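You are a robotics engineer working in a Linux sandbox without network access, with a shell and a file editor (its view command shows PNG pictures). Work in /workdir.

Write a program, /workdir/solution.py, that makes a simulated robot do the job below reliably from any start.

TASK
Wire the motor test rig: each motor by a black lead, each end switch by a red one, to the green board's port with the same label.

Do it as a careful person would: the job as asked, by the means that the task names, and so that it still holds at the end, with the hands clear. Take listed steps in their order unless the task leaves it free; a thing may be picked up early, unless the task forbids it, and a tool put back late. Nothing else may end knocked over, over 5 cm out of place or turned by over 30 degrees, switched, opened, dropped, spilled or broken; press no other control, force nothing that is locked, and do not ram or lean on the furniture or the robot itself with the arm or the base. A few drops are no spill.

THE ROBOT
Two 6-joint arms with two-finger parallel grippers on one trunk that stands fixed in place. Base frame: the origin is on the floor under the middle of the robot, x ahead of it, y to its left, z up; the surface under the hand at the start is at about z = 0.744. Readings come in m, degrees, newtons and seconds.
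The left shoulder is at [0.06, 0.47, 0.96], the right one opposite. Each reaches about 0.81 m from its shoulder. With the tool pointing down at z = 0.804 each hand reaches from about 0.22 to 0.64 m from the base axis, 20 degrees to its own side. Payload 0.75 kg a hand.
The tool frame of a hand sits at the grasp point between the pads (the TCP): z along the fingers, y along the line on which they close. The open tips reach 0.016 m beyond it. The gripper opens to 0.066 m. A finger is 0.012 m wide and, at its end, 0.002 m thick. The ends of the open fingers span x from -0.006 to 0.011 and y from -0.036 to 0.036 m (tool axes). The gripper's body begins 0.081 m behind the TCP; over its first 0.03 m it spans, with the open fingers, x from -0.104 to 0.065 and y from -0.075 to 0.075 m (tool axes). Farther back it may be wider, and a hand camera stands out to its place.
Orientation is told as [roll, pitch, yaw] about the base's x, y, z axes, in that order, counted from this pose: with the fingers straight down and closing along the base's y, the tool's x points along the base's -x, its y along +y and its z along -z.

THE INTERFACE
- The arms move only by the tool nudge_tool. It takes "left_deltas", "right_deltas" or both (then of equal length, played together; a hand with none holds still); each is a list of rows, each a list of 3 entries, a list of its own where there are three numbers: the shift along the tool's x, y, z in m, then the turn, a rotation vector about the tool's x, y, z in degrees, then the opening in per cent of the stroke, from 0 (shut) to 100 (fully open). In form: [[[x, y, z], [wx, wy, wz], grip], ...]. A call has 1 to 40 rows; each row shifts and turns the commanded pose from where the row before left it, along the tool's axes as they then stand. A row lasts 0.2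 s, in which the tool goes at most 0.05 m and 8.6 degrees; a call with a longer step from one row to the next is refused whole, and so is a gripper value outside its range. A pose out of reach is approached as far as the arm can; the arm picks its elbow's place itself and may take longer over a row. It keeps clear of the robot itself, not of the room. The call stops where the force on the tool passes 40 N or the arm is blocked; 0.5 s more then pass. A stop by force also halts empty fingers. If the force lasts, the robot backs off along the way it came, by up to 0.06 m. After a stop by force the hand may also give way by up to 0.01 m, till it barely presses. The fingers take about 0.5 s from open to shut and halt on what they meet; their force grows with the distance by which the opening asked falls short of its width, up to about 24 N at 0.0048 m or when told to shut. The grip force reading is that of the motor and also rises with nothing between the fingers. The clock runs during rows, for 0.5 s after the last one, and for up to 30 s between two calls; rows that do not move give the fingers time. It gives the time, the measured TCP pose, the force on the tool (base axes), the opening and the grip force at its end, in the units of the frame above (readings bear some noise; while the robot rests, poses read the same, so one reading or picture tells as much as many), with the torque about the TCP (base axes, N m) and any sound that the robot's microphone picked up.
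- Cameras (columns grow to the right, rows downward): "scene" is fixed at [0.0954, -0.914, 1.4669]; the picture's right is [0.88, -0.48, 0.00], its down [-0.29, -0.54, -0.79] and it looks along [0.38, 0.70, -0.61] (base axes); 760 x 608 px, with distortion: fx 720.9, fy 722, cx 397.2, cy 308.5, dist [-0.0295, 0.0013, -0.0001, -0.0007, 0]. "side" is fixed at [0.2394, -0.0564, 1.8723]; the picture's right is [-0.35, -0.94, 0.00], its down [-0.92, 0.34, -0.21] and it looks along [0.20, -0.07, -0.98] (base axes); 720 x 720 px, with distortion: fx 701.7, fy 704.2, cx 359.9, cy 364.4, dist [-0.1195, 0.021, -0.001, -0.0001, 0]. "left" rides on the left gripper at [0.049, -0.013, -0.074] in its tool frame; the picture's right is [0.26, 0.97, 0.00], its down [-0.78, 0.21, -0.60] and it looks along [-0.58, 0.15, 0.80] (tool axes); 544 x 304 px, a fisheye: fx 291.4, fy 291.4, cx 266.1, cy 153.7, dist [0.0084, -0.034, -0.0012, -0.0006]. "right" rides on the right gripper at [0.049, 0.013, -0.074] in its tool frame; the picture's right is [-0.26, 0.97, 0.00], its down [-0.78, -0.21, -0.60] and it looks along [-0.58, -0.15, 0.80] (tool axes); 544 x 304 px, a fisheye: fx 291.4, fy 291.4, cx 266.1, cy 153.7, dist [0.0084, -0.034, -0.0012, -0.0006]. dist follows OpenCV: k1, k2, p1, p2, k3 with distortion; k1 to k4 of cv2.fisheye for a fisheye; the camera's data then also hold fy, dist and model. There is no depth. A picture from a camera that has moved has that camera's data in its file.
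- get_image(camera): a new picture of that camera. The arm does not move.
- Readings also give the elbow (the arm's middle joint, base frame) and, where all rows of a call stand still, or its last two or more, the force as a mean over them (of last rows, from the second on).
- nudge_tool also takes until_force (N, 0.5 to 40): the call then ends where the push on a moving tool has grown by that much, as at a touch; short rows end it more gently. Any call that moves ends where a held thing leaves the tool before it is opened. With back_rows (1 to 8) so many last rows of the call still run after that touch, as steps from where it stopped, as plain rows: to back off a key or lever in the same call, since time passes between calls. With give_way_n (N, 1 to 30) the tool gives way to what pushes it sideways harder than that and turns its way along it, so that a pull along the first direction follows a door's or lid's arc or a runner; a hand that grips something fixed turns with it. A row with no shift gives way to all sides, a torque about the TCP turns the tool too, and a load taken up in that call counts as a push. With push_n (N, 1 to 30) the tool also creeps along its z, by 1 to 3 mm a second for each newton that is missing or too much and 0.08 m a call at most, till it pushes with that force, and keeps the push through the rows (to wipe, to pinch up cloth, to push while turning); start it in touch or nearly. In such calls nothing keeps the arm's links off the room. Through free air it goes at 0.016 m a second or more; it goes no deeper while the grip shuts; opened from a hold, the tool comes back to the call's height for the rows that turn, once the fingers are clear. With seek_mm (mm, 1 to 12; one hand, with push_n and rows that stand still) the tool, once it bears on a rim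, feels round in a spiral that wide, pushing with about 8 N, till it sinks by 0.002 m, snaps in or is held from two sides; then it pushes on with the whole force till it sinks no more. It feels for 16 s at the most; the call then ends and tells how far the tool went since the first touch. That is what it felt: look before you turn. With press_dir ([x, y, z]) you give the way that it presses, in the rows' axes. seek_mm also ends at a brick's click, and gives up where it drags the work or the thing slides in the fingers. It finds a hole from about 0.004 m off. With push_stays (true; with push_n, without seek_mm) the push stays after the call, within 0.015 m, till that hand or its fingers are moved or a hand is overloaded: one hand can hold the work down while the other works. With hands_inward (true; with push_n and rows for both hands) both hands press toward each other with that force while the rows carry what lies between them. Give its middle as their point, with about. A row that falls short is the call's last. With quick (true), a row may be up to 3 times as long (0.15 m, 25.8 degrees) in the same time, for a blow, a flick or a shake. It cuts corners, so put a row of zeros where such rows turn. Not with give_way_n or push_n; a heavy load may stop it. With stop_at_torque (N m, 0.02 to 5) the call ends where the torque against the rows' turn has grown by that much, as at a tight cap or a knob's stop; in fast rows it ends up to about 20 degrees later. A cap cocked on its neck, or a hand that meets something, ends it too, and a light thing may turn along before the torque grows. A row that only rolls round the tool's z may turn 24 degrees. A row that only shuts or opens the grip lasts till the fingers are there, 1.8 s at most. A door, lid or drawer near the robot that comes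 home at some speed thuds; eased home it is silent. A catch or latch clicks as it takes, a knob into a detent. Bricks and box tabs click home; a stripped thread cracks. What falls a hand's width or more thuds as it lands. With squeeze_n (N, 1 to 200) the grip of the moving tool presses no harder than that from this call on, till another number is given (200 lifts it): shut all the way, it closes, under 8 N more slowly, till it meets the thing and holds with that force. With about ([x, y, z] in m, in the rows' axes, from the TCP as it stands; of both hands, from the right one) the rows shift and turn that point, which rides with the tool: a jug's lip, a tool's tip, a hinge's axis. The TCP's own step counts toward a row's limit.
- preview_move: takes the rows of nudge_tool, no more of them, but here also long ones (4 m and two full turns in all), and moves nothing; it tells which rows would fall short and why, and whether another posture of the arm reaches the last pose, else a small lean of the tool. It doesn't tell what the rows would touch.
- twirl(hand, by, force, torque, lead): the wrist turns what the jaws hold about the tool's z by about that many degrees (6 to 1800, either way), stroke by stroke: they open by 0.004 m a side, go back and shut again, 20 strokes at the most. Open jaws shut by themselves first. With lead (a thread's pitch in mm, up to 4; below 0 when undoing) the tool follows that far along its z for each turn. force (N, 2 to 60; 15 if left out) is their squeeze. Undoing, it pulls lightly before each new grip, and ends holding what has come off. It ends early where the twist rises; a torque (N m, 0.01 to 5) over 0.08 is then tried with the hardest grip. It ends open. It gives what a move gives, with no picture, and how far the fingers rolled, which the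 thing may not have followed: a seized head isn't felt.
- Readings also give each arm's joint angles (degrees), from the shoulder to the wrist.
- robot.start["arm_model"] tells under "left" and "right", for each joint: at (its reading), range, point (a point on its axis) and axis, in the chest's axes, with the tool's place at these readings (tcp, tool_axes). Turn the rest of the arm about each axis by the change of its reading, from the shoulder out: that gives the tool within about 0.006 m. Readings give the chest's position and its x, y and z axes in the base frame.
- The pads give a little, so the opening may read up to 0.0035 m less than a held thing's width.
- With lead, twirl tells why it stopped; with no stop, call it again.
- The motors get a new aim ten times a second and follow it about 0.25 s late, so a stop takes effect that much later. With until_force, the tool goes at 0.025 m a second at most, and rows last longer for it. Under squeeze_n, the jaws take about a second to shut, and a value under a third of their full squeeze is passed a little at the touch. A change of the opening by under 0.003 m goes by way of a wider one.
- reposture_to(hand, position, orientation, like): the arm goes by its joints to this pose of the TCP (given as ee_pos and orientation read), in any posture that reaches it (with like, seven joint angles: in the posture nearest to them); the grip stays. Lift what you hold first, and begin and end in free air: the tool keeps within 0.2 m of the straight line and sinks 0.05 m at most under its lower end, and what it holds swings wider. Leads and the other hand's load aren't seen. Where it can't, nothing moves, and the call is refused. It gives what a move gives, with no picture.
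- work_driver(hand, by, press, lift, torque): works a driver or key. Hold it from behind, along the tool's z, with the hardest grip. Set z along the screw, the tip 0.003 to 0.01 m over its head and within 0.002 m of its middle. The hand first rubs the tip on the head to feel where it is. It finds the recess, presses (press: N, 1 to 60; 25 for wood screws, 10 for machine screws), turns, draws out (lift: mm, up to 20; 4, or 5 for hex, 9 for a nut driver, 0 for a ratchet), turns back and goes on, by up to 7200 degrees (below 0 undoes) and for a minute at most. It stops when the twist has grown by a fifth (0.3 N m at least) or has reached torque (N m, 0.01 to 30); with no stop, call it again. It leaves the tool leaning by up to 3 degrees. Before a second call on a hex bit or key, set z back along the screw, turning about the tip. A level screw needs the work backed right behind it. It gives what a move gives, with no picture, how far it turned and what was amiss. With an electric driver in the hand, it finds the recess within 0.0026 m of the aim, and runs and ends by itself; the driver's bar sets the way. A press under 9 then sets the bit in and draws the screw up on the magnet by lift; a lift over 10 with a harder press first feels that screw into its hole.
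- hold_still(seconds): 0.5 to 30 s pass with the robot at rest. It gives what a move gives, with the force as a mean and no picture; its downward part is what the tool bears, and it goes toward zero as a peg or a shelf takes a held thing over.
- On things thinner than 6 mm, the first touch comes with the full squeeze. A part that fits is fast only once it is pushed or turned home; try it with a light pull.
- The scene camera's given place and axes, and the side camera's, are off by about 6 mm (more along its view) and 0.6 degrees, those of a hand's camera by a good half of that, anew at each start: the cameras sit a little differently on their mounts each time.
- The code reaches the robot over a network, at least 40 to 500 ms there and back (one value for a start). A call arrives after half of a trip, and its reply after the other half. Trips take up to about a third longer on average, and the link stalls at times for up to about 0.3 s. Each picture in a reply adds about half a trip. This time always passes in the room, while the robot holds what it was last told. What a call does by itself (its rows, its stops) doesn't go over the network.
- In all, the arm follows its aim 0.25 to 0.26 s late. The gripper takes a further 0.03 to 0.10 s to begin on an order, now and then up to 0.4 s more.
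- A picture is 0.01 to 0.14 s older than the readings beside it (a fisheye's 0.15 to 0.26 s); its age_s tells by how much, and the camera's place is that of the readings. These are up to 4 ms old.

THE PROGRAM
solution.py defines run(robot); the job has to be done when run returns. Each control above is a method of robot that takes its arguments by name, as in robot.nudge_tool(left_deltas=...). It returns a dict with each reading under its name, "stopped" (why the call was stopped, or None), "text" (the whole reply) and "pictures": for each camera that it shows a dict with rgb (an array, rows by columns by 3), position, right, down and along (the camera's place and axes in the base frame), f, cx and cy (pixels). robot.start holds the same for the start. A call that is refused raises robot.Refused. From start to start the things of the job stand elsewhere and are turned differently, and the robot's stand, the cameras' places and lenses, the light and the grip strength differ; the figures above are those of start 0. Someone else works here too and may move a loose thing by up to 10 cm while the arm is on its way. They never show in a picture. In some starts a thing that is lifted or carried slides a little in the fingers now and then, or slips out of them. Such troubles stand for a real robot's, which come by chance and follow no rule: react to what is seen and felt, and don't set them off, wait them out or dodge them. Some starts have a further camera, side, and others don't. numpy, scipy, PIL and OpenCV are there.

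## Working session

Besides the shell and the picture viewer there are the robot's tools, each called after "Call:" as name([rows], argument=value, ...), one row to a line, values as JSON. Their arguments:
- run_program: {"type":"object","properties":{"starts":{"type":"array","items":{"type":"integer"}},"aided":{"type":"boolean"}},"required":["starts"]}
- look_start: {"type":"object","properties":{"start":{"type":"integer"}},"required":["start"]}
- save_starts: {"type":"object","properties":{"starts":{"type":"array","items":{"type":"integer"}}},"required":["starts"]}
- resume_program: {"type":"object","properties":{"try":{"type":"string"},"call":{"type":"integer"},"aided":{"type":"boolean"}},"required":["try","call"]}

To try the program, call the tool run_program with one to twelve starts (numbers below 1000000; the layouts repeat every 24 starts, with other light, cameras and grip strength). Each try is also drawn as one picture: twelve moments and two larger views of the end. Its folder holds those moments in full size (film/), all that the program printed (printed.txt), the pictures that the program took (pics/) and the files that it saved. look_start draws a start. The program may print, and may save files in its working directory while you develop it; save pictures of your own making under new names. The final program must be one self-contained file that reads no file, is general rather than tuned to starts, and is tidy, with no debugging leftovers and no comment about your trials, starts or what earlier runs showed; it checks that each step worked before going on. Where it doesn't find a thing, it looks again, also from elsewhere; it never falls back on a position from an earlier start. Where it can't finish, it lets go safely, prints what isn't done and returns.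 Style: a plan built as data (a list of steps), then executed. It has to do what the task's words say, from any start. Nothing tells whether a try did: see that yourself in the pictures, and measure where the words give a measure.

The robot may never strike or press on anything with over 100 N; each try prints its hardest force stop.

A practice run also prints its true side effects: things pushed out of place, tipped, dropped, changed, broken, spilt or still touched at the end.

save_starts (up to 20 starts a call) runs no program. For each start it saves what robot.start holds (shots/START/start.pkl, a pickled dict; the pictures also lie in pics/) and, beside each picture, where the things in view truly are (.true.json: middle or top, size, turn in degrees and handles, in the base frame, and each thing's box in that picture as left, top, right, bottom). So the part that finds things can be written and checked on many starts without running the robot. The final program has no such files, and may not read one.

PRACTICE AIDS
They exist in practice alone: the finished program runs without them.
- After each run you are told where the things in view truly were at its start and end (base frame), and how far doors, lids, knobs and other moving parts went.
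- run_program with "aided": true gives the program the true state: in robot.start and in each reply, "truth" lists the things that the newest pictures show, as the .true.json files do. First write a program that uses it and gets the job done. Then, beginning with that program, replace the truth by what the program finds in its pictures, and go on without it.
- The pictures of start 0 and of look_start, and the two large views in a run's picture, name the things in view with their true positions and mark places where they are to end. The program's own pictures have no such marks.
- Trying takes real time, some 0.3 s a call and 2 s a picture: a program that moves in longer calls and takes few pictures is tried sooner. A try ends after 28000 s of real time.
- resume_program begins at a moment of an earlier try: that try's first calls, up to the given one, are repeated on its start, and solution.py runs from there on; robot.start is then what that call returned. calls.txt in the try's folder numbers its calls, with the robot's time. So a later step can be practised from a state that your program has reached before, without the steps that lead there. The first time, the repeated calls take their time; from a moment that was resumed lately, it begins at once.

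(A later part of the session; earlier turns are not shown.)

```bash
cd /workdir; cat parts/p7_job.py
```

```text
# ---------------------------------------------------------------- the job
FLATTEST = 56  # degrees off upright from which a held plug can still be set upright against an edge
REACH = {wide: length - 0.065 for wide, length in Survey.LENGTH.items()}  # of a half-wired lead over the table
SPAN = {wide: length + 0.036 for wide, length in Survey.LENGTH.items()}  # from a held plug to the tip of the other
DRAG = 0.03  # how far a lead is pulled along as it is laid, so that its last plug comes into line
NO_LOAD = np.zeros((0, 3))


class Trouble(Exception):
    """Something didn't work as it should; the job looks again and has another go."""


def swing_of(held):
    """The angle between the fingers and a plug with this pose in the tool's frame."""
    return math.degrees(math.atan2(held.R[0, 2], held.R[2, 2]))


def held_at(swing, depth=0.016):
    return Pose(about(1, swing), PINCH + about(1, swing) @ [0, 0, depth])


def swung(held, swing):
    return held.turned(about(1, swing - swing_of(held)), PINCH - [0, 0, 0.004])


class Dock:
    """How a hand brings a plug to a port. Places are counted from the port's mouth, with x pointing away from the hand.

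    The hand leans away from the lead, so that this can't loop round it: over the near side, or along the rig
    for a plug that is held on its edge. It comes down through a high and a low point, on the near side of any wiring."""
    def __init__(self, calibration, room, port, yaw, roofed):
        self.calibration, self.room, self.back = calibration, room, BACKS[port]
        self.mouth = Pose(about(2, yaw), PORTS[port])
        self.high, self.low = np.array([(-0.04, 0, 0.1), (-0.04, 0, 0.035)] if roofed else [(-0.015, 0, 0.05), (-0.015, 0, 0.03)]) @ self.mouth.R

    @property
    def frame(self):
        return self.calibration.rig() @ self.mouth

    def hand_at(self, tip, lean, held):
        """The hand's pose that brings the tip of a plug which is held like this to a place."""
        return self.frame @ Pose(tool(0, lean - swing_of(held)), tip) @ Pose(p=[0, 0, -NOSE]) @ held.inv

    def leans(self, side, held, spare=0.0):
        """The leans, rising, through which this arm can bring such a plug to the port; it is plugged in at the last."""
        def takes(tip, lean, held):
            pose = self.hand_at(tip, lean, held)
            return self.room.reaches(side, pose, 125) and stretch(side, pose) < 0.603 - spare and self.room.fits(pose)

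        def serves(lean):
            stops = [(self.back + (0.008, 0, -0.006), held), (-NOSE * UP, swung(held, lean))]
            return lean < max(swing_of(held) + 1, 11) and all(takes(tip, lean, how) for tip, how in stops)

        leans = [lean for lean in range(10, 39, 2) if all(takes(tip, lean, held) for tip in (self.high, self.low))]
        leans = [lean for i, lean in enumerate(leans) if lean == leans[0] + 2 * i]
        last = next(filter(serves, leans[::-1]), 0)
        return [lean for lean in leans if lean <= last]


class Hold:
    """A plug in a hand: how it was taken, its pose in the tool's frame, and which way to topple it off its edge."""
    def __init__(self, arm, plug, twist, topple):
        self.arm, self.plug, self.taken, self.heading = arm, plug, arm.pose, bearing(plug.pose.R[:, 2]) + twist
        held, self.topple = arm.pose.inv @ plug.pose, topple
        self.pose = Pose(about(1, swing_of(held)), held.p * [1, 0, 1])

    def layings(self, spot, heading):
        """The hand's poses that lay the plug down flat at a spot, cheapest first; on its edge, it is made to topple."""
        swing, options = swing_of(self.pose), []
        rolls = {52 * self.topple: 0, -52 * self.topple: 1.5} if self.plug.shape.on_edge else {0: 0, 15: 0.7, -15: 0.7}
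        for roll, pitch in itertools.product(rolls, (0, 15, -15)):
            R = about(2, heading) @ about(0, roll) @ tool(180 * (swing > 0), swing - math.copysign(90, swing) + pitch)
            pose = Pose(R, spot - R @ PINCH)
            lowest = pose(np.vstack([self.load, finger_points(0.028)]))[:, 2].min()
            drop = max(lowest + 0.015 - pose(HAND_POINTS)[:, 2].min(), 0)
            if drop < 0.012:
                options.append((rolls[roll] + abs(pitch) / 20 + drop / 0.004, pose.shifted((TABLE_Z + 0.0015 + drop - lowest) * UP)))
        return sorted(options, key=lambda option: option[0])

    def twist(self, pose, heading):
        """By how much the other plug, hanging from this pose, is turned from landing flat along the heading."""
        nose, wide = (pose.R @ self.pose.R)[:, [2, 0 if self.plug.shape.on_edge else 1]].T
        return wrapped(2 * (bearing(wide - wide[2] / (1.001 + nose[2]) * (nose + UP)) - heading - 90)) / 2

    @property
    def load(self):
        return self.pose(self.plug.shape.points)

    @property
    def tip(self):
        return self.pose([0, 0, NOSE])


class Job:
    def __init__(self, robot):
        self.robot, self.calibration = robot, Calibration(0, 0, 0)
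        self.arms = {side: Arm(robot, side, self.calibration) for side in SIDES}
        self.parked = dict.fromkeys(SIDES, False)
        self.wall, self.room, self.hold = 0.3, None, None
        self.links, self.partner, self.wanted, self.filled = [], {}, [], set()
        self.bystanders, self.shunned, self.laid, self.tally, self.goes_left = [], [], [], collections.Counter(), 60

    @property
    def rig(self):
        return self.calibration.rig()

    @property
    def arches(self):
        return [link for link in self.links if self.filled.issuperset(link)]

    def towards(self, port):
        """Which way along the rig a port lies from its partner: 1 or -1."""
        return np.sign(PORTS[port, 1] - PORTS[self.partner[port], 1])

    # ---- moving about
    def travel(self, arm, goal, gap=None):
        for other in self.arms.values():
            if other is not arm and not self.parked[other.side]:
                self.park(other)
        self.parked[arm.side] = False
        self.move(arm, goal, gap)

    def move(self, arm, goal, gap=None):
        arm.anchor()
        load = self.hold.load if self.hold and self.hold.arm is arm else NO_LOAD
        if not arm.go(*self.room.way(arm, goal, load), gap=gap, rest=1):
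            raise Trouble(arm.hindrance)

    def park(self, arm):
        self.move(arm, Pose(tool(), SHOULDERS[arm.side] * [0, 1.1, 0] + [0.28, 0, 1.05]), gap=STROKE)
        self.parked[arm.side] = True

    def station(self, side, x, y, z):
        """A pose at or behind this place of the rig's frame from which the hand's camera looks ahead and down."""
        poses = (self.rig @ Pose(tool(0, min(130 * back - 10, 0)), [x - back, y, z]) for back in np.arange(0, 0.2, 0.01))
        return next((pose for pose in poses if self.room.reaches(side, pose)), None)

    def pictures(self, ys, x=0.0, z=0.24):
        """Pictures from above these places along the rig, each by the nearer arm."""
        views = []
        for side in sorted(SIDES, key=lambda side: self.parked[side]):
            sign, arm = np.sign(SHOULDERS[side][1]), self.arms[side]
            for y in sorted(ys, key=lambda y: sign * y):
                pose = self.station(side, x, y, z)
                if pose and sign * self.rig([0, y, 0])[1] >= 0:
                    self.travel(arm, pose, gap=STROKE)
                    views.append(arm.look())
        return views

    def look_closely(self, point):
        options = [(cost + 2 * self.parked[side], arm, pose) for side, arm in self.arms.items()
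                   for cost, pose in self.room.viewpoints(arm, point, 0.12)]
        if options:
            _, arm, pose = cheapest(options)
            self.travel(arm, pose, gap=STROKE)
            return arm.look()

    # ---- getting to know the place
    def find_rig(self):
        pictures = self.robot.start["pictures"]
        for arm in self.arms.values():
            arm.find_mount(pictures[arm.side])
        x, y, yaw, score = locate_rig([View(picture) for picture in pictures.values()])
        self.calibration.x[:3] = x, y, yaw
        self.room = Room(self.calibration, self.wall)
        for arm in self.arms.values():
            self.park(arm)

    def calibrate(self, side):
        arm, sign, seen = self.arms[side], np.sign(SHOULDERS[side][1]), 0
        for yaw, lean, x, z in ((0, 0, -0.04, 0.24), (70, -15, 0, 0.18), (-70, -15, 0, 0.18), (0, 0, -0.06, 0.2), (-40, 0, -0.04, 0.26), (40, 0, -0.04, 0.16)):
            poses = (self.rig @ Pose(tool(sign * yaw, lean), [x, sign * y, z]) for y in np.arange(0.1, 0.5, 0.01))
            self.travel(arm, next(pose for pose in poses if sign * pose.p[1] > 0.05 and self.room.reaches(side, pose)), gap=STROKE)
            seen += arm.look().rig is not None
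            if seen == 3:
                return
        raise Trouble("the %s hand's camera doesn't make out the rig" % side)

    def read_labels(self):
        views = []
        for ys in ((-0.18, 0.18), (-0.27, -0.06, 0.06, 0.27)):
            views += self.pictures(ys, x=-0.06)
            self.links = match_labels(views, self.rig)
            if self.links:
                self.partner = {a: b for link in self.links for a, b in (link, link[::-1])}
                return
        raise Trouble("the labels aren't made out")

    def survey(self, port):
        """Looks over the table, from more places where plugs are missing, above all the one for this port."""
        views, tethers = [], {other: -self.towards(other) for other in self.filled if self.partner[other] not in self.filled}
        for count, x, z in ((8, 0.0, 0.24), (7, 0.06, 0.21), (5, -0.08, 0.24)):
            views += self.pictures((np.arange(count) - (count - 1) / 2) * 0.135, x, z)
            self.wall = find_wall(views[:8], self.rig)
            survey = Survey(views, self.rig, self.wall, self.filled)
            for wide in (False, True):
                survey.pair(wide, {other: way for other, way in tethers.items() if WIDE[other] == wide}, self.bystanders)
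            self.room = Room(self.calibration, self.wall, self.filled, self.arches, survey.plugs)
            if self.partner[port] in tethers:
                if survey.hanging_on(self.partner[port]):
                    break
            elif count < 8 or len(survey.plugs) + len(self.filled) >= len(PORTS):
                break
        return survey

    def freshness(self, plug):
        """Counts up for the leads that the hands have laid; 0 for any other."""
        return max((i + 1 for i, lane in enumerate(self.laid) if gaps_between(plug.lead, lane).mean() < 0.02), default=0)

    def overlap(self, survey, plug, other):
        """How surely the other lead lies on this one, from -1 to 1; 0 where they don't meet."""
        signs = [sign * (-0.7 if survey.covered(end) else 0.7) for sign, a, b in ((1, plug, other), (-1, other, plug)) for end in b.ends if end.meets(a.lead)]
        points, later = crossings(plug.lead, other.lead), np.sign(self.freshness(other) - self.freshness(plug))
        for point in points:
            view = next((view for spot, view in survey.close_views if np.linalg.norm(spot - point) < 0.02), None)
            view = view or self.look_closely(point) or survey.best_views(point)[0]
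            survey.close_views.append((point, view))
            signs.append((break_in(view, plug.lead, point) - break_in(view, other.lead, point)) / 0.25)
        return np.clip(np.nansum(signs) + later * bool(signs), -1, 1)

    def uppermost(self, survey, plug):
        """A plug of the uppermost of the leads that lie on this plug's lead; None where that lies free."""
        pile, top = [plug], None
        for _ in survey.leads():
            others = [other for other in survey.leads() if not any(other in lower.ends for lower in pile)]
            doubt, other = cheapest([(-0.1, None)] + [(-self.overlap(survey, pile[-1], other), other) for other in others])
            if other is None:
                break
            pile, top = pile + [other], other
        return top

    def check_ports(self):
        """Looks which ports have a plug in them."""
        for arm in self.arms.values():
            arm.heard = ""
        signs = {port: [] for port in self.filled}
        for ys in ((-0.25, -0.13, -0.04, 0.04, 0.13, 0.25), (-0.29, -0.2, -0.09, 0, 0.09, 0.2, 0.29)):
            for view in self.pictures(ys, x=-0.04, z=0.2):
                for port, seen in signs.items():
                    lightness = slot_lightness(view, self.rig, port)
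                    seen += [] if lightness is None else [lightness]
            if all(signs.values()):
                break
        self.filled = {port for port, seen in signs.items() if not seen or np.mean(seen) > 0.55}

    # ---- choosing
    def dock(self, port, on_edge=False):
        roofed = any(port not in link and self.filled.intersection(link) and spans(link, PORTS[port, 1], 0.03) for link in self.links)
        return Dock(self.calibration, self.room, port, -90 * self.towards(port) * on_edge, roofed)

    def pluggers(self, port):
        """The arms that can plug into the port, each with the widest swing that it may hold the plug at."""
        if port not in self.room.pluggers:
            leans = {side: self.dock(port).leans(side, held_at(70), spare=0.025) for side in SIDES}
            leans = {side: max(leans[side]) * (min(leans[side]) < 20) if leans[side] else 0 for side in SIDES}
            self.room.pluggers[port] = {side: lean + FLATTEST for side, lean in leans.items() if lean >= np.clip(max(leans.values()), 10, 28)}
        return self.room.pluggers[port]

    def unwinding_yaw(self, plug, port):
        """The yaw from which the hand brings the plug to the port without winding the lead round the fingers."""
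        chord = bearing(plug.middle - (plug.lead[-1] if plug.tether is None else self.rig(PORTS[plug.tether])))
        return chord + wrapped(bearing(plug.pose.R[:, 2]) - chord) - 180 * self.towards(port)

    def failures(self, plug):
        return sum(np.linalg.norm(plug.middle - spot) < 0.015 for spot in self.shunned)

    def straight_way(self, plug, port):
        """The cost, side and grasp for taking this plug straight to the port."""
        options = [self.room.best_grasp(side, plug, [grasp for grasp in STRAIGHT_GRASPS if grasp.swing <= swing], self.unwinding_yaw(plug, port))
                   for side, swing in self.pluggers(port).items() if not plug.shape.on_edge]
        cost, side, grasp = cheapest([(np.inf, None, None)] + options)
        return cost + 3 * self.failures(plug), side, grasp

    def moving_way(self, plug, port):
        """The cost, side and grasp for laying this plug elsewhere, better by an arm that can plug into the port."""
        options = (self.room.best_grasp(side, plug, MOVING_GRASPS) for side in SIDES)
        return cheapest((cost + 3 * self.failures(plug) + 2 * (side not in self.pluggers(port)), side, grasp) for cost, side, grasp in options)

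    def takes_straight(self, spot, heading, port):
        """Whether a plug that lay like this could be taken straight to the port."""
< truncated lines 281-422 >
...ib.contextmanager
    def before_port(self, arm, dock, held, gap=None):
        """Brings the hand down before a port, leaning it on the way, and afterwards out again; gives the leans."""
        leans = dock.leans(arm.side, held)
        if not leans or swing_of(held) - leans[-1] > FLATTEST + 8:
            raise Trouble("the port is out of the arm's reach")
        way = [dock.hand_at(dock.high, lean, held) for lean in leans] + [dock.hand_at(dock.low, leans[-1], held)]
        self.travel(arm, way[0], gap)
        try:
            if not arm.go(*way[1:-1], step=0.025, rest=1):
                raise Trouble(arm.hindrance)
            yield leans
        finally:
            arm.anchor()
            arm.go(*way[::-1], step=0.025)

    def set_upright(self, dock, lean):
        """Hooks the plug's tip behind an edge and draws the eased fingers over that, so that the plug swings between them.

        The hand goes a little farther than upright needs, as the arm gives; the tip rises, so that the plug's shoulder stays clear."""
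        hold, arm = self.hold, self.hold.arm
        edge, swing = dock.back + (hold.plug.shape.nose_size[0] / 2, 0, 0), swing_of(hold.pose)
        behind = lambda x, z, held: dock.hand_at(edge + (x, 0, z), lean, held)
        clear = 0.004 - 0.00003 * (swing - lean)
        arm.settle(behind(-0.01, 0.011, hold.pose), tries=1)
        arm.settle(behind(0.005, 0.009, hold.pose), tries=1)
        arm.look()
        arm.settle(behind(clear, 0.005, hold.pose), within=0.002, tries=2, point=hold.tip)
        arm.settle(behind(clear, -0.006, hold.pose), within=0.0013, tries=3, point=hold.tip, step=0.004)
        arm.go(squeeze_n=5, rest=2)
        if swing - lean > 32:
            arm.settle(behind(-0.004, -0.0063, hold.pose), tries=1, step=0.002)
            arm.settle(behind(-0.002, -0.006, swung(hold.pose, (swing + lean) / 2)), tries=1, step=0.002)
        hold.pose = swung(hold.pose, lean)
        for _ in range(3):
            arm.settle(behind(-0.0025, -0.004, hold.pose), tries=1, step=0.002)
            if dock.frame.inv(arm.pose(hold.tip))[0] < edge[0] - 0.001:
                break
        arm.go(squeeze_n=200, rest=3)
        arm.settle(behind(0.001, 0.008, hold.pose), tries=1, step=0.005)

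    def press_home(self, dock, lean):
        """Brings the upright plug over the port's slot and pushes it in; tells whether it has snapped."""
        hold, arm, snaps = self.hold, self.hold.arm, self.hold.arm.heard.count("snap")
        arm.settle(dock.hand_at(0.008 * UP, lean, hold.pose), tries=1)
        arm.look()
        arm.settle(dock.hand_at(0.003 * UP, lean, hold.pose), within=0.001, tries=3, point=hold.tip)
        arm.go(rest=5, push_n=14, seek_mm=4, press_dir=(-UP @ arm.aim.R).tolist())
        return arm.heard.count("snap") > snaps

    def plug_in(self, port):
        """Sets the held plug upright and pushes it into the port, looking at it after each step that may have moved it."""
        hold, arm, dock = self.hold, self.hold.arm, self.dock(port, self.hold.plug.shape.on_edge)
        self.look_at_held()
        with self.before_port(arm, dock, hold.pose) as leans:
            for allowed in (6, 9, 12, 15, 15, 15):
                self.look_at_held()
                swing, lean = swing_of(hold.pose), leans[-1]
                if swing > lean + FLATTEST + 8:
                    break
                if not arm.go(dock.hand_at(dock.low, lean, hold.pose), step=0.025):
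                    raise Trouble(arm.hindrance)
                if swing > lean + allowed:
                    self.set_upright(dock, lean)
                elif self.press_home(dock, np.clip(swing, leans[0], lean + 2)):
                    self.filled.add(port)
                    self.room = Room(self.calibration, self.wall, self.filled, self.arches)
                    return self.let_go(hold.plug.shape.width + 0.01, -arm.pose.R[:, 2])
                else:
                    arm.shift(0.015 * UP, 0.015 * UP, step=0.01, rest=1)
                    arm.anchor()
                arm.go(dock.hand_at(dock.low, lean, hold.pose), dock.hand_at(dock.high, lean, hold.pose), step=0.025, rest=1)
        raise Trouble("the plug doesn't snap into the port")

    def draw_out(self, port, tail):
        """Takes a plug out of its port again, to lay its lead out afresh; tail is the plug at the other end, if known."""
        side, swing = next(iter(self.pluggers(port).items()), (None, None))
        if side is None:
            raise Trouble("the port is out of reach")
        arm, dock, shape = self.arms[side], self.dock(port), SHAPES[WIDE[port], False]
        with self.before_port(arm, dock, held_at(swing - FLATTEST, 0.011), gap=shape.width + 0.012) as leans:
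            held = held_at(leans[-1], 0.011)
            seated = dock.hand_at(-NOSE * UP, leans[-1], held)
            plug = Plug(seated @ held, shape)
            plug.mate, plug.lead = tail, tail.lead[::-1] if tail else self.rig([(0.16, PORTS[port, 1], 0)])
            arm.go(dock.hand_at(dock.low, leans[-1], held), step=0.025)
            arm.settle(seated @ Pose(p=[0, 0, -0.025]), tries=2)
            arm.look()
            self.grip(arm, plug, seated, 0)
            self.filled.discard(port)

    def hanging_arc(self, goal, tail):
        """The way down from where the held lead hangs above the tail's spot to the goal; None where it is out of reach."""
        hold, side, spin = self.hold, self.hold.arm.side, 0.0
        heading, span = bearing(goal(PINCH) - tail), SPAN[hold.plug.wide]
        for _ in range(3):
            spin -= hold.twist(self.room.arc(side, goal, tail, span, spin, count=1)[0], heading)
        way = self.room.arc(side, goal, tail, span, spin)[::-1]
        rolls = [joints_of(side, pose)[5] for pose in way + [goal]]
        smooth = np.abs(np.diff(rolls)).max() < 60 and abs(rolls[0]) < 166
        return way if smooth and all(self.room.reaches(side, pose, 100) for pose in way[1:]) else None

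    def lay_out(self, port, spared):
        """Lifts the held lead right off the table and lays it, straight and on top, where it serves the port best."""
        hold, arm, plug = self.hold, self.hold.arm, self.hold.plug
        best = (np.inf, None, None, None)
        for cost, tail, spot in self.lanes(plug, port, spared):
            heading, forwards = bearing(spot - tail), (spot - tail)[1] * self.towards(port) > 0
            if cost > best[0]:
                break
            if max(np.linalg.norm(end - SHOULDERS[arm.side]) for end in (tail, spot)) > 0.76:
                continue
            effort, goal = next(((effort, goal) for effort, goal in hold.layings(spot, heading) if self.room.takes(arm.side, goal)), (np.inf, None))
            if cost + effort < best[0]:
                cost += effort + (self.spot_cost(spot, heading, port) if forwards else self.spot_cost(tail, heading + 180, port))
                way = cost < best[0] and self.hanging_arc(goal, tail + DRAG * unit(tail - spot))
                best = cheapest([best, (cost + angle(way[1].R[:, 2], goal.R[:, 2]) / 30, way, goal, tail)]) if way else best
        _, down, goal, tail = best
        if down is None:
            goals = (goal for _, goal in hold.layings(plug.middle, hold.heading) if self.room.takes(arm.side, goal))
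            return self.lay_down(next(goals, hold.taken))
        try:
            arm.anchor()
            up, roll = self.room.arc(arm.side, arm.goal, plug.lead[-1], SPAN[plug.wide]), joints_of(arm.side, arm.goal)[5]
            up = [rolled(arm.side, pose, roll) for pose in up]
            across = [rolled(arm.side, self.room.eased(arm.side, pose, 30), np.clip(joints_of(arm.side, pose)[5], -166, 166))
                      for pose in arm.between(up[-1], down[0], 12)]
            if not (arm.go(*up, *across, step=0.025, sweep=6, rest=10) and arm.go(*down[1:-1], goal.shifted(0.015 * UP), step=0.02, sweep=5, rest=1)):
                raise Trouble(arm.hindrance)
            arm.settle(goal, tries=2)
            self.let_go(0.036, UP)
            self.laid.append(finely(np.array([tail, goal(PINCH)]), 0.005))
        finally:
            if self.hold:
                self.lay_down(goal)

    def swing_round(self, port):
        """Lays the free plug of a half-wired lead, with the lead still stretched, where it serves the port best."""
        hold, arm, plug = self.hold, self.hold.arm, self.hold.plug
        loose, options = self.room.loose_points(plug), []
        for beyond, chord in itertools.product((-0.025, 0, 0.02), range(-70, 71, 5)):
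            x, y, _ = PORTS[plug.tether] + (REACH[plug.wide] + beyond) * about(2, chord)[:, 0]
            spot = self.rig([x, y, THICK / 2])
            cost = np.linalg.norm(spot - plug.middle) / 0.08 + abs(beyond) / 0.02 + 4 * (chord * self.towards(port) < 0)
            for points, fine, near in zip(loose, (8, 3), (0.04, 0.028)):
                cost += fine * (np.linalg.norm(points - spot, axis=1).min(initial=1) < near)
            cost += 3 * any(np.linalg.norm(spot - other) < 0.025 for other in self.shunned)
            options += [(cost + abs(off) / 25, spot, chord + off) for off in range(-45, 46, 15) if 0.125 < x < self.wall - 0.04]
        best = (np.inf, hold.taken)
        for cost, spot, heading in sorted(options, key=lambda option: option[0]):
            if cost > best[0]:
                break
            yaw = yaw_of(arm.side, hold.taken) + wrapped(heading - hold.heading)
            layings = [(effort, goal) for effort, goal in hold.layings(spot, heading) if self.room.takes(arm.side, goal) and abs(yaw_of(arm.side, goal) - yaw) < 180]
            if layings:
                effort, goal = layings[0]
                best = cheapest([best, (cost + effort + self.spot_cost(spot, heading, port), goal)])
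        self.lay_down(best[1])

    def lay_down(self, goal):
        arm = self.hold.arm
        try:
            self.travel(arm, goal.shifted(0.03 * UP))
            arm.settle(goal.shifted(0.001 * UP), tries=2)
        finally:
            self.let_go(0.036, UP)

    def put_away(self, port, spared=None):
        """Frees the hand of a plug that hasn't gone into a port."""
        if self.hold is None:
            return
        self.shunned.append(self.hold.plug.middle)
        if self.hold.arm.opening < 0.007:
            self.let_go(0.036, UP)
        elif self.hold.plug.tether is None:
            self.tally["laid", port] += spared is None
            self.lay_out(port, spared)
        else:
            self.swing_round(port)

    # ---- the steps of the plan
    def carry(self, survey, plug, port, side, grasp, spared=None):
        """Takes a plug and plugs it into the port if the grasp allows; else lays it where it serves better."""
        self.bystanders = [other.middle for other in survey.plugs if other.tether is None and other not in plug.ends]
        try:
            if self.pick(plug, side, grasp):
                self.plug_in(port)
        except Trouble:
            self.shunned += [] if self.hold else [plug.middle]
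            raise
        finally:
            self.put_away(port, spared)

    def advance(self, port):
        """One go at filling a port."""
        survey, tether = self.survey(port), self.partner[port]
        if tether not in self.filled:
            return self.carry(survey, *self.choose(survey, port))
        plug, grasp = survey.hanging_on(tether), None
        self.tally["tries", port] += 1
        if plug and self.tally["tries", port] <= 5:
            cost, side, grasp = self.straight_way(plug, port)
            if cost > 7:
                effort, other_side, other_grasp = self.moving_way(plug, port)
                _, side, grasp = cheapest([(cost, side, grasp), (effort + 7, other_side, other_grasp)])
        if grasp:
            return self.carry(survey, plug, port, side, grasp)
        self.tally["tries", port] = 0
        try:
            self.draw_out(tether, plug)
        finally:
            self.put_away(tether)

    def fill(self, *ports):
        """Goes on till these ports have their plugs, and so have all that were filled before."""
        self.wanted += ports
        while not self.filled.issuperset(self.wanted):
            if self.goes_left == 0:
                raise Trouble("too many goes have failed")
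            self.goes_left -= 1
            try:
                self.advance(next(port for port in self.wanted if port not in self.filled))
            except (Trouble, self.robot.Refused) as trouble:
                print("Another go is needed:", trouble)
            if any("pop" in arm.heard for arm in self.arms.values()):
                self.check_ports()

    def verify(self):
        """Looks at all ports, and fills those again that have lost their plug."""
        self.check_ports()
        while not self.filled.issuperset(self.wanted):
            self.fill()
            self.check_ports()

    def clear_hands(self):
        for arm in self.arms.values():
            self.park(arm)

    def give_up(self):
        """Lays down what is held and takes the hands out of the way, as far as that still works."""
        with contextlib.suppress(Trouble, self.robot.Refused):
            if self.hold:
                self.lay_down(self.hold.taken)
        with contextlib.suppress(Trouble, self.robot.Refused):
            if self.room:
                self.clear_hands()

    def execute(self, plan):
        for step, *arguments in plan:
            getattr(self, step)(*arguments)


def port_name(port):
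    x, y, _ = PORTS[port]
    kind = "board's" if port < len(BOARD_PORTS) else "motor's" if WIDE[port] else "switch's"
    return "the %s port %.0f mm %s of the rig's middle" % (kind, 1000 * abs(y), "left" if y > 0 else "right")


PREPARATION = [("find_rig",), ("calibrate", "left"), ("calibrate", "right"), ("read_labels",)]


def wiring_plan(links):
    """The steps that wire these pairs of a part's port and the board's port.

    The red leads come first, as the black ones will stand in front of their ports; both begin at the board,
    so that neither has to pass the other. The black leads follow from the middle outwards, each from its motor."""
    red = [link for link in links if not WIDE[link[0]]]
    black = sorted((link for link in links if WIDE[link[0]]), key=lambda link: abs(PORTS[link[0], 1]))
    ports = [board for _, board in red] + [switch for switch, _ in red[::-1]] + [port for link in black for port in link]
    return [("fill", port) for port in ports] + [("verify",), ("clear_hands",)]


def run(robot):
    job = Job(robot)
    try:
        job.execute(PREPARATION)
        job.execute(wiring_plan(job.links))
    except (Trouble, robot.Refused) as trouble:
        print("Stopping:", trouble)
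        job.give_up()
    missing = [port for port in range(len(PORTS)) if port not in job.filled]
    print("Not done: no plug is in " + ", ".join(map(port_name, missing)) if missing else "All six leads are wired.")
```

```bash
cd /workdir; sed -n 278,425p parts/p7_job.py
```

```text
    def takes_straight(self, spot, heading, port):
        """Whether a plug that lay like this could be taken straight to the port."""
        R = lying(math.radians(heading))
        ghost = Plug(Pose(R, spot + 0.01 * R[:, 2]), SHAPES[WIDE[port], False])
        ghost.lead = [spot - 0.3 * R[:, 2]]
        poses = ((side, self.room.grasp_pose(side, ghost, grasp)) for side, swing in self.pluggers(port).items() for grasp in PLAIN_GRASPS if grasp.swing <= swing)
        return any(pose and abs(yaw_of(side, pose) - self.unwinding_yaw(ghost, port)) < 180 for side, pose in poses)

    def spot_cost(self, spot, heading, port):
        """How badly a plug that is laid about here serves the port."""
        ahead = lying(math.radians(heading))[:, 2]
        missed = np.mean([not self.takes_straight(spot + 0.015 * k * ahead, heading + 12 * k, port) for k in (-1, 0, 1)])
        return missed * (9 + 20 * min((np.linalg.norm(spot - SHOULDERS[side]) - 0.4 for side in self.pluggers(port)), default=0))

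    def natural_port(self, plug):
        """The port at which a loose lead would best begin."""
        y = self.rig.inv(plug.lead)[:, 1].mean()
        links = [link for link in self.links if WIDE[link[0]] == plug.wide]
        part, board = min(links, key=lambda link: abs(y - 0.9 * PORTS[link[0], 1]) + len(self.filled.intersection(link)))
        return part if plug.wide else board

    def detour(self, leads, links):
        """How far, along the rig, these leads lie from these pairs of ports when they are shared out best."""
        ys = [self.rig.inv(lead.lead)[:, 1].mean() for lead in leads]
        ys += [np.nan] * (len(links) - len(ys))
        return min(np.nansum([abs(y - 1.6 * PORTS[list(link), 1].mean()) for y, link in zip(order, links)]) for order in itertools.permutations(ys, len(links)))

    def tail_cost(self, port, head, tail):
        """How badly a lead's other end comes to lie once its head is in the port: slack, or on the wrong side."""
        gap = (self.rig.inv(tail) - PORTS[port])[:2]
        cost = max(REACH[WIDE[port]] - 0.04 - np.linalg.norm(gap), 0) / 0.015 + max(gap[1] * self.towards(port) + 0.06, 0) / 0.015
        return cost + 40 * (unit(head - tail)[1] * self.towards(port) < -0.3)

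    def choose(self, survey, port):
        """The loose plug to take next, the port it is meant for, and the side and grasp to take it with.

        The best lead for the port is taken straight to it. Where it lies under another lead, or so that it
        can't be taken so, the one or the other is first laid elsewhere; the last item is the lead to lay it clear of."""
        wide, link = WIDE[port], next(link for link in self.links if port in link)
        leads = [lead for lead in survey.leads() if lead.wide == wide]
        links = [other for other in self.links if WIDE[other[0]] == wide and not self.filled.intersection(other)]
        detours = [self.detour([other for other in leads if other is not lead], [other for other in links if other != link])
                   + self.detour([lead], [link]) + 0.3 * (lead.mate is None) for lead in leads]
        best = (np.inf,)
        for detour, lead in sorted(zip(detours, leads), key=lambda pair: pair[0]):
            cost = (detour - min(detours)) / 0.04
            top = (cost < best[0] or not wide) and self.uppermost(survey, lead)
            for plug in top.ends if top else ():
                goal = self.natural_port(plug)
                effort, side, grasp = self.moving_way(plug, goal)
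                best = cheapest([best, (cost + (9 if wide else -50) + effort, plug, goal, side, grasp, lead)])
            cost += 40 * bool(top)
            for plug in lead.ends if cost < best[0] else ():
                effort, side, grasp = self.straight_way(plug, port)
                best = cheapest([best, (cost + effort + self.tail_cost(port, plug.middle, plug.lead[-1]), plug, port, side, grasp, None)])
            cost += 9 + 3 * self.tally["laid", port]
            for plug in lead.ends if cost < best[0] else ():
                effort, side, grasp = self.moving_way(plug, port)
                best = cheapest([best, (cost + effort, plug, port, side, grasp, None)])
        if best[0] == np.inf:
            raise Trouble("no lead can be taken")
        return best[1:]

    def lanes(self, plug, port, spared):
        """Straight places for a loose lead, cheapest first: the cost, and the spots for its free end and for the held one."""
        span, xs = SPAN[plug.wide], np.arange(0.135, self.wall - 0.05, 0.022)
        lanes = np.array([[(a, y, 0), (b, y + way * math.sqrt(span ** 2 - (b - a) ** 2), 0)]
                          for a, b, y, way in itertools.product(xs, xs, np.arange(-0.57, 0.58, 0.03), (1, -1))])
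        lanes = self.rig(lanes[np.abs(lanes[:, 1, 1]) < 0.58] + THICK / 2 * UP)
        points = lanes[:, :1] + np.linspace(0, 1.04, 40)[:, None] * np.diff(lanes, axis=1)
        gaps_to = lambda line: cKDTree(line[:, :2]).query(points[..., :2])[0]
        costs = np.linalg.norm(lanes.mean(1) - np.vstack([plug.middle, plug.lead]).mean(0), axis=1) / 0.12
        for other in self.room.plugs:
            if other not in plug.ends:
                gaps = gaps_to(other.line)
                earlier = other.tether is not None or spared in other.ends or plug.wide > other.wide
                costs += np.clip(1.5 - gaps.min(1) / 0.02, 0, 1) * (40 if earlier else 2.5) / len(other.ends)
                costs += np.clip(2 - gaps[:, [0, 1, 2, 3, -5, -4, -3, -2, -1]].min(1) / 0.015, 0, 1) * 5 / len(other.ends)
                costs += 2 * (gaps_to(other.middle[None]).min(1) < 0.02)
        for lane in self.laid:
            costs += 3 * (gaps_to(lane).mean(1) < 0.02)
        costs += [self.tail_cost(port, *sorted(lane, key=lambda end: -self.towards(port) * end[1])) for lane in lanes]
        return [(costs[i], *lanes[i]) for i in np.argsort(costs)]

    # ---- handling a plug
    def look_at_lying(self, arm, plug, within):
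        fit = plug_at_rest(arm.look(), plug.shape, plug.pose, within)
        if fit.score > 0.5:
            plug.pose, plug.shape = fit.pose, fit.model
        return fit.score > 0.5

    def pick(self, plug, side, first):
        """Takes the plug after two closer looks, by about that grasp; tells whether it is held fit for plugging in."""
        arm = self.arms[side]
        self.travel(arm, first.pose(plug).shifted(0.06 * UP), gap=0.045)
        if not self.look_at_lying(arm, plug, 0.009) and not self.failures(plug):
            raise Trouble("the plug isn't where it was seen")
        alike = lambda grasps: [other for other in grasps if np.linalg.norm(rotvec(other.R.T @ first.R)) < 0.5]
        straight = [other for other in alike(STRAIGHT_GRASPS) if first.straight and other.swing < first.swing + 8]
        choices = (self.room.best_grasp(side, plug, grasps, yaw_of(side, arm.pose))[2] for grasps in (straight, alike(MOVING_GRASPS), MOVING_GRASPS))
        grasp = next(filter(None, choices), None)
        if grasp is None:
            raise Trouble("there is no room to take the plug")
        goal, turned = self.room.grasp_pose(side, plug, grasp), lambda goal: np.degrees(np.linalg.norm(rotvec(arm.pose.R.T @ goal.R)))
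        if turned(goal) > 35:
            self.move(arm, goal.shifted(0.05 * UP))
        arm.settle(goal.shifted(0.02 * UP), tries=1)
        self.look_at_lying(arm, plug, 0.003)
        arm.grip, goal = 100 * grasp.gap(plug) / STROKE, self.room.grasp_pose(side, plug, grasp) or goal
        if turned(goal) > 3 or np.linalg.norm((arm.pose(PINCH) - goal(PINCH))[:2]) > 0.005:
            arm.settle(goal.shifted(0.016 * UP), within=0.003, tries=2)
        self.grip(arm, plug, goal, grasp.twist)
        return grasp.straight and not (plug.shape.on_edge and plug.wide)

    def grip(self, arm, plug, pose, twist):
        """Shuts the fingers at that pose and lifts the plug; their opening tells how it lies between them."""
        if not arm.settle(pose):
            raise Trouble(arm.hindrance)
        arm.go(gap=0, rest=4)
        self.hold = Hold(arm, plug, twist, (-1) ** len(self.shunned))
        if not arm.shift(0.02 * UP, 0.025 * UP, step=0.015, rest=1) or arm.opening < 0.007:
            raise Trouble("the fingers hold no plug")
        plug.shape = min((SHAPES[plug.wide, on_edge] for on_edge in (False, True)), key=lambda shape: abs(arm.opening + 0.001 - shape.width))

    def look_at_held(self):
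        """Finds how the held plug sits in the fingers."""
        hold, arm, shape = self.hold, self.hold.arm, self.hold.plug.shape
        if abs(arm.opening + 0.001 - shape.width) > 0.0014:
            raise Trouble("the fingers don't hold the plug by its sides")
        view, likely = arm.look(), Pose(about(1, swing_of(hold.pose)), hold.pose.p * [1, 0, 1])
        fit = plug_in_hand(view, shape, [swung(likely, swing) for swing in range(0, 110, 4)], likely)
        if fit.score < 0.45:
            raise Trouble("the held plug isn't made out")
        hold.pose = view.tool.inv @ fit.pose
        x, _, z = hold.pose.inv(PINCH)
        if not (-0.024 < z < -0.006 and abs(x) < shape.thick / 2 + 0.004):
            raise Trouble("the plug sits badly in the fingers")

    def let_go(self, gap, away):
        arm, self.hold = self.hold.arm, None
        arm.go(gap=gap, rest=3, squeeze_n=200)
        arm.shift(0.02 * away, 0.03 * away, step=0.015, rest=1)

    @contextlib.contextmanager
    def before_port(self, arm, dock, held, gap=None):
        """Brings the hand down before a port, leaning it on the way, and afterwards out again; gives the leans."""
        leans = dock.leans(arm.side, held)
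```

```bash
cd /workdir; TR=1 python3 stats.py 028_start2 028_start3 028_start4 028_start9 | cut -c1-420
```

```text
== runs/028_start2/log.txt
#22 P5: s039 v8 n12/12 ov1.00 ov1.00 TOP pick B53,415h108Gm90t0c0.0 L90 LAY201,540,179,171
#60 P5: s077 v8 n12/12 ov1.00 TOP pick B115,-32h93Gm90t0c0.0 R90 LAY223,30,136,-330
#95 P5: s112 v8 n12/12 pick r128,18h-94Gs81t0c1.3 R74 T91/90 79/15/81 T37/41 75/15/63 UP38 T37/36 T5/0 43/12/61 T3/3 snap[-3,0,-7]
#152 P4: s169 v8 n11/10 pick r150,-120h74Gs63t0c0.0 R63 T89/89 66/16/74 64/16/66 UP38 38/14/62 snap[-4,-4,-7]
#207 P11: s224 v8 n10/8 pick r98,-179h-112Gs63t0c0.0 R63 64/18/79 66/18/66 UP36 38/16/66 snap[0,0,-6]
#260 P10: s277 v8 n9/8 pick r134,194h92Gs59t0c0.3 R62 T89/91 60/16/76 T25/25 59/16/63 UP36 T25/23 T26/0 60/16/68 UP36 T26/24 T9/1 45/14/66 T7/7 snap[-1,-3,-6]
#326 P7: s343 v8 n8/8 ov-1.00 ov1.00 pick B228,420h93Gs63t0c0.9 L63 T91/90 63/19/62 T27/26 60/19/57 UP38 T27/23 T10/1 27/17/52 T0/0 snap[-1,2,-7]
#384 P2: s401 v8 n6/4 pick B225,64h-44Gs81t0c3.0 R81 T91/84 86/14/73 T56/54 89/15/66 UP32 T56/57 T56/1 80/15/70 UP32 T55/48 T52/1 81/15/75 UP32 T52/50 T52/1 81/15/72 UP32 T52/49 T52/0 81/15/74 UP32 T52/49 T52/0 78/14/73 UP32 T51/46 SWING ! the plug doesn't snap into the port
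#513 P2: s530 v8 n6/4 pick B276,168h1Gm57t-48c3.2 L58 SWING
#545 P2: s562 v8 n6/4 pick B186,36h-50Gs74t0c0.8 R74 T91/90 74/15/80 T45/40 73/15/68 UP34 T45/39 T45/1 74/15/73 UP34 T48/40 T47/1 68/15/72 UP34 T47/34 T47/0 69/15/72 UP34 T46/35 T46/0 71/15/72 UP34 T49/37 T50/0 84/17/75 UP34 T49/50 SWING ! the plug doesn't snap into the port
#673 P2: s690 v8 n6/4 pick B260,122h-15Gs63t10c3.2 ! the fingers hold no plug
#703 P2: s720 v8 n6/4 pick B266,155h-5Gm126t0c2.6 L-54 SWING
#733 P2: s750 v8 n6/4 DRAW POP#759 L38 LAY135,480,222,120 CHECK[4,5,10,11]
#780 P7: s797 v8 n8/8 ov-0.51 ov0.19 TOP pick Be160,440,z9h76Gm90t48c2.4 L90 LAY135,480,222,121
#814 P7: s831 v8 n8/8 ov-0.68 ov0.68 TOP pick Be205,138,z9h-16Gm57t0c0.8 L57 LAY135,480,222,120
#850 P7: s867 v8 n8/6 ov-1.00 ov-1.00 ov1.00 ov-1.00 pick B167,449h81Gs63t0c0.0 L68 T107/104 69/16/70 T33/31 73/16/63 UP38 T33/36 T4/1 40/15/65 T2/0 snap[0,1,-6]
#915 P2: s932 v8 n7/6 pick Be210,142,z9h-54Gm70t0c0.5 L70 SWING
#947 P2: s964 v8 n7/6 pick B214,96h-67Gm90t0c3.5 R90 SWING
#981 P2: s998 v8 n7/6 pick Be241,145,z9h-43Gm126t0c0.9 ! the plug isn't where it was seen
#1000 P2: s1017 v8 n7/6 pick Be242,144,z8h-42Gm126t0c0.9 L-54 SWING
#1030 P2: s1047 v8 n7/4 pick Be142,24,z8h-88Gm70t20c1.5 R-110 SWING
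#1064 P2: s1081 v8 n7/4 DRAW POP#1091 L38 LAY135,510,244,157 CHECK[4,5,10,11]
#1113 P7: s1130 v8 n8/8 pick B134,474h92Gs63t0c0.0 L63 T91/91 63/17/75 T26/26 60/16/67 UP38 T25/22 T1/1 36/15/64 T1/0
== runs/028_start3/log.txt
#22 P5: s039 v8 n12/12 ov1.00 TOP pick B182,-282h-74Gm90t0c0.0 R90 LAY135,-420,179,-53
#57 P5: s074 v8 n12/12 pick r133,97h-83Gm70t0c0.5 R-123 LAY135,180,135,-160
#91 P5: s108 v8 n12/12 pick r136,-162h-104Gs63t0c0.0 R63 T73/88 49/14/72 T11/11 49/14/64 UP38 T10/11 T9/1 45/13/62 T6/6 snap[-1,1,-6]
#151 P4: s168 v8 n11/10 pick r110,-73h96Gs63t0c0.0 R63 63/16/72 60/16/71 UP38 41/15/63 snap[0,0,-5]
#205 P11: s222 v8 n10/8 pick r95,-182h-110Gs63t0c0.9 R63 63/15/74 64/15/67 UP38 35/12/56 snap[0,0,-5]
#257 P10: s274 v8 n9/8 pick r128,180h101Gs81t0c1.3 L81 T92/91 77/16/77 T47/42 76/16/68 UP36 T47/41 T7/1 41/13/71 T5/4 snap[-3,4,-7] SHORT
#317 P7: s334 v8 n8/8 ov1.00 ov-1.00 pick B211,397h84Gs63t0c0.0 L63 T91/92 63/16/80 T24/26 59/16/65 UP38 T24/21 T1/0 38/15/67 T1/0 snap[-2,3,-7]
#373 P2: s390 v8 n7/6 pick B227,71h-45Gm126t0c0.9 ! the plug isn't where it was seen
#393 P2: s410 v8 n7/6 pick B228,71h-45Gm126t0c0.9 L-54 SWING
#423 P2: s440 v8 n7/6 pick B236,74h-36Gm126t0c0.9 L-54 SWING
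#455 P2: s472 v8 n7/6 pick B234,78h-33Gm126t0c0.9 L-53 SWING
#485 P2: s502 v8 n7/6 pick B232,76h-31Gs68t20c5.9 R70 SWING
#517 P2: s534 v8 n7/6 DRAW POP#544 L38 LAY157,390,135,21 CHECK[4,5,10,11]
#566 P7: s583 v8 n8/8 pick B161,364h89Gs63t0c0.0 L63 T91/91 64/15/80 T25/26 60/14/63 UP38 T25/22 T3/1 40/14/67 T2/0 snap[-1,1,-5]
#621 P2: s653 v15 n7/6 pick B108,16h22Gs88t0c1.8 R85 SWING SHORT
#668 P2: s686 v8 n7/6 pick Be217,152,z9h78Gm70t35c2.2 L-110 SWING
#701 P2: s718 v8 n7/6 pick Be178,10,z8h13Gm110t35c4.0 ! the plug isn't where it was seen
#720 P2: s737 v8 n7/6 pick Be177,11,z9h13Gm110t20c3.2 R-89 SWING
#751 P2: s768 v8 n7/6 pick Be133,-6,z10h16Gm90t0c0.0 R-90 SWING
#781 P2: s813 v15 n7/6 DRAW POP#822 L38 LAY201,390,135,26 CHECK[4,5,10,11]
#843 P7: s860 v8 n8/8 ov0.31 ov-0.40 pick B289,361h71Gs63t-20c3.7 L59 T91/94 57/19/82 T18/19 58/18/62 UP38 T18/20 T1/1 37/18/66 T0/0 T6/1 42/16/68 T4/2 T15/5 52/16/64 T13/12 snap[-4,2,-6]
#925 P2: s942 v8 n7/6 pick B182,28h-63Gs88t0c2.7 ! the fingers hold no plug
#952 P2: s969 v8 n7/6 pick B194,8h-60Gs81t0c3.1 R88 T86/78 94/16/73 T65/62 95/16/70 UP32 T65/63 T63/1 95/16/68 UP32 T62/62 T59/1 90/16/70 UP32 T59/58 T58/1 95/15/71 UP32 T58/62 T2/1 35/14/63 T3/1 SHORT T2/3 29/13/64 T1/0 snap[0,0,-5]
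#1064 P8: s1081 v8 n6/6 pick B255,-327h-83Gs63t0c0.9 R63 T90/90 64/15/73 T25/26 59/15/65 UP38 T25/21 T3/0 33/14/66 T2/0 snap[-3,-1,-7]
#1119 P1: s1136 v8 n5/4 pick B176,-14h70Gs81t10c4.5 R85 T89/85 89/16/74 T55/55 89/16/67 UP34 T55/55 T6/1 38/12/66 T3/2 snap[-2,-5,-6] SHORT
#1175 P6: s1192 v8 n4/4 pick Be190,283,z10h155Gm90t0c0.0 L110 LAY201,390,135,26
#1209 P6: s1226 v8 n4/4 pick Be190,290,z9h167Gm90t0c0.0 L-110 LAY223,480,245,111
#1246 P6: s1263 v8 n4/4 pick B248,102h-52Gm57t0c0.8 L-90
== runs/028_start4/log.txt
#22 P5: s039 v8 n12/12 ov1.00 ov-1.00 TOP pick B167,457h79Gm90t0c0.0 L90 LAY201,510,223,141
#63 P5: s080 v8 n12/12 ov-1.00 pick r154,105h-83Gs63t0c0.0 L63 T89/89 64/17/77 T26/27 61/17/62 UP38 T26/23 T11/1 51/16/62 UP38 T11/13 T1/1 41/16/56 T1/1 snap[-2,5,-7]
#136 P4: s153 v8 n11/10 ov-1.00 pick r106,-424h-92Gm90t0c0.0 R90 LAY157,60,135,-279
#171 P4: s188 v8 n11/10 ov-1.00 pick r143,37h85Gs88t0c2.7 L88 89/14/68 102/14/63 UP38 101/14/66 UP38 102/14/63 LAY245,-30,136,292 ! the plug doesn't snap into the port
#241 P4: s258 v8 n11/10 ov-1.00 pick r135,298h119Gs63t0c0.0 L63 63/15/79 61/14/65 UP38 61/14/61 UP38 62/14/62 UP38 65/14/63 UP38 68/14/62 UP38 63/14/63 UP38 LAY135,300,179,-37 ! the plug doesn't snap into the port
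#362 P4: s379 v8 n11/10 pick r132,274h91Gs63t0c0.0 L63 64/15/73 63/15/62 UP38 73/15/64 UP38 38/14/60 snap[-2,3,-7]
#435 P11: s452 v8 n10/8 pick r181,-75h-114Gm70t0c0.5 R-110 SWING
#466 P11: s483 v8 n10/8 pick r205,-146h-75Gs74t0c1.7 R63 65/13/72 69/14/64 UP36 38/12/63 snap[0,-2,-6]
#524 P10: s541 v8 n9/6 pick r116,201h94Gs68t0c0.4 L74 T91/90 75/14/73 T36/37 76/14/60 UP38 T37/38 T30/0 75/14/64 UP38 T30/37 T3/0 40/12/66 T1/1 snap[0,0,-5]
#600 P7: s617 v8 n8/6 pick B174,359h91Gs63t0c0.0 L63 T91/91 63/15/77 T25/25 60/14/60 UP38 T24/22 T2/0 38/13/60 T2/0 snap[0,0,-4]
#652 P2: s669 v8 n7/4 pick B193,34h-65Gs63t0c0.0 L63 T90/87 68/18/80 T29/31 69/18/66 UP38 T28/31 T10/1 49/16/59 UP38 T10/11 T8/1 46/16/59 T6/7 snap[-1,-1,-5]
#724 P8: s756 v15 n5/4 pick B279,-414h-81Gs59t20c4.0 R57 LAY201,-420,223,-51
#775 P8: s792 v8 n6/4 pick B189,-391h-94Gs63t0c0.9 R63 T91/92 64/16/80 T25/26 62/16/70 UP38 T25/24 T2/1 40/15/56 T0/1 snap[-1,0,-6]
#829 P1: s846 v8 n5/4 pick Be175,-68,z9h-50Gm90t0c1.8 R-90 SWING
#859 P1: s876 v8 n4/2 pick Be158,-0,z9h-4Gm90t0c1.8 L-90 SWING
#888 P1: s905 v8 n5/2 pick Be217,-134,z9h-69Gm110t0c0.5 R110 SWING
#919 P1: s937 v8 n5/2 pick B239,-296h-88Gm90t0c1.8 R90 SWING
#949 P1: s967 v8 n5/2 pick B240,-257h-88Gm90t0c1.8 R90 SWING
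#979 P1: s997 v8 n5/2 DRAW POP#1006 R38 LAY201,-390,157,-23 CHECK[2,4,5,7,10,11]
#1028 P8: s1045 v8 n6/4 pick B178,-297h173Gs88t0c1.8 R81 T83/85 80/15/79 T41/42 79/14/67 UP38 T41/41 T3/0 39/12/60 T1/0 snap[0,0,-5]
#1081 P1: s1098 v8 n5/2 pick Be144,-7,z10h-29Gm57t-35c2.6 R-110 SWING
#1113 P1: s1130 v8 n5/2 pick Be176,-12,z10h-21Gm90t0c1.8 R-90 SWING
#1145 P1: s1162 v8 n5/2 pick Be260,-178,z9h-68Gm90t0c1.8 R90 SWING
#1176 P1: s1194 v8 n5/2 pick Be243,-250,z10h-97Gm57t0c0.8 R-110 SWING
#1208 P1: s1225 v8 n5/2 pick B246,-267h-96Gm57t-35c2.6 R-123 SWING
== runs/028_start9/log.txt
#32 P5: s049 v8 n12/12 pick r126,131h-76Gs88t0c1.8 R88 T91/84 94/16/74 T58/56 99/16/62 UP38 T57/61 T1/0 37/11/60 T1/0 snap[0,0,-6]
#87 P4: s104 v8 n11/10 pick r91,-32h96Gs81t10c4.5 R88 89/16/63 82/15/59 UP38 32/15/65 snap[0,1,-5]
#141 P11: s158 v8 n10/8 pick r104,-180h-109Gs63t0c0.0 R63 73/17/83 73/16/67 UP38 28/14/60 snap[0,0,-5]
#194 P10: s211 v8 n9/8 pick r150,192h86Gs63t0c1.8 R63 T89/89 63/17/79 T27/27 63/17/57 UP36 T27/27 T8/0 28/16/67 T1/0 snap[0,-1,-6]
#248 P7: s265 v8 n8/8 pick B188,436h89Gs63t0c0.0 L63 T90/90 64/16/77 T25/26 65/16/69 UP38 T25/27 T4/0 40/14/67 T2/1 snap[-3,3,-7]
#303 P2: s320 v8 n7/6 pick B181,40h-82Gs81t-20c4.1 R81 T66/85 73/15/81 T25/35 64/14/69 UP38 T24/26 T1/1 36/10/67 T1/0 snap[0,-1,-6]
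#358 P8: s375 v8 n6/6 pick B150,-328h-91Gs63t0c0.0 R63 T91/92 63/17/79 T28/29 58/16/66 UP34 T29/25 T8/1 26/16/64 T1/0 snap[2,0,-4]
#409 P1: s426 v8 n5/4 pick B152,-1h75Gs81t0c2.2 R81 T88/87 83/18/76 T47/47 82/18/67 UP36 T47/46 T6/1 30/15/66 T1/0 snap[0,-5,-7]
#464 P6: s481 v8 n4/4 pick B280,388h83Gs74t-20c6.3 L58 LAY179,480,135,113
#500 P6: s517 v8 n4/4 pick B211,431h94Gs68t0c0.4 L68 T91/91 66/16/77 T30/29 74/16/71 UP38 T29/37 T2/1 38/14/66 T2/1 snap[0,0,-5]
#559 P0: s576 v8 n3/2 pick Be127,101,z8h20Gm90t0c0.0 R-90 SWING
#588 P0: s605 v8 n3/2 pick Be186,126,z8h40Gm110t0c0.5 R-70 SWING
#618 P0: s635 v8 n3/2 pick Be202,187,z8h57Gm126t0c0.9 ! the plug isn't where it was seen
#638 P0: s655 v8 n3/2 pick Be202,187,z8h59Gm126t0c0.9 R-61 SWING
#668 P0: s685 v8 n3/2 pick Be206,208,z8h71Gm57t0c0.8 R57 SWING
#697 P0: s714 v8 n3/2 DRAW POP#724 L38 LAY135,480,135,110 CHECK[1,2,4,5,7,8,10,11]
#745 P6: s762 v8 n4/4 pick B138,364h-144Gs63t0c0.0 L63 T91/90 62/17/79 T26/24 67/17/65 UP38 T26/29 T5/1 32/15/66 T1/0 snap[-2,3,-7]
#801 P0: s818 v8 n3/2 pick Be144,77,z8h37Gm90t0c0.0 R-90 SWING
#833 P0: s850 v8 n3/2 pick Be193,162,z8h61Gm70t0c0.5 R70 SWING
#864 P0: s881 v8 n3/2 pick Be213,149,z9h45Gm110t0c0.5 R-70 SWING
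#896 P0: s913 v8 n3/2 pick Be198,180,z8h67Gm57t0c0.8 R57 SWING
#931 P0: s948 v8 n3/2 pick Be223,173,z8h52Gm126t0c0.9 ! the plug isn't where it was seen
#951 P0: s968 v8 n3/2 DRAW POP#978 L38 LAY135,480,179,113 CHECK[1,2,4,5,7,8,10,11]
#1000 P6: s1017 v8 n4/4 pick Be287,308,z8h170Gm57t0c0.8 L-123 LAY135,480,179,113
#1033 P6: s1050 v8 n4/4 pick B200,62h128Gm90t0c0.0 R72 LAY135,480,179,113
#1065 P6: s1082 v8 n4/4 pick B204,65h129Gm70t20c1.5 R-110 LAY267,-150,201,214
#1100 P6: s1132 v15 n3/2 pick B223,-44h97Gm90t0c0.0 R90 LAY157,270,223,-94
#1151 P6: s1168 v8 n4/2 ov-1.00 ov1.00 ov1.00 ov-1.00 ov1.00 TOP pick B238,240h111Gm57t0c0.8 L-123 LAY245,180,136,534
#1193 P6: s1210 v8 n4/2 pick B142,533h123Gs63t0c0.0 L63 T77/77 64/14/78 T25/26 71/15/70 UP38 T25/33 T4/0 40/12/67 T2/0 T6/2 43/12/67
```

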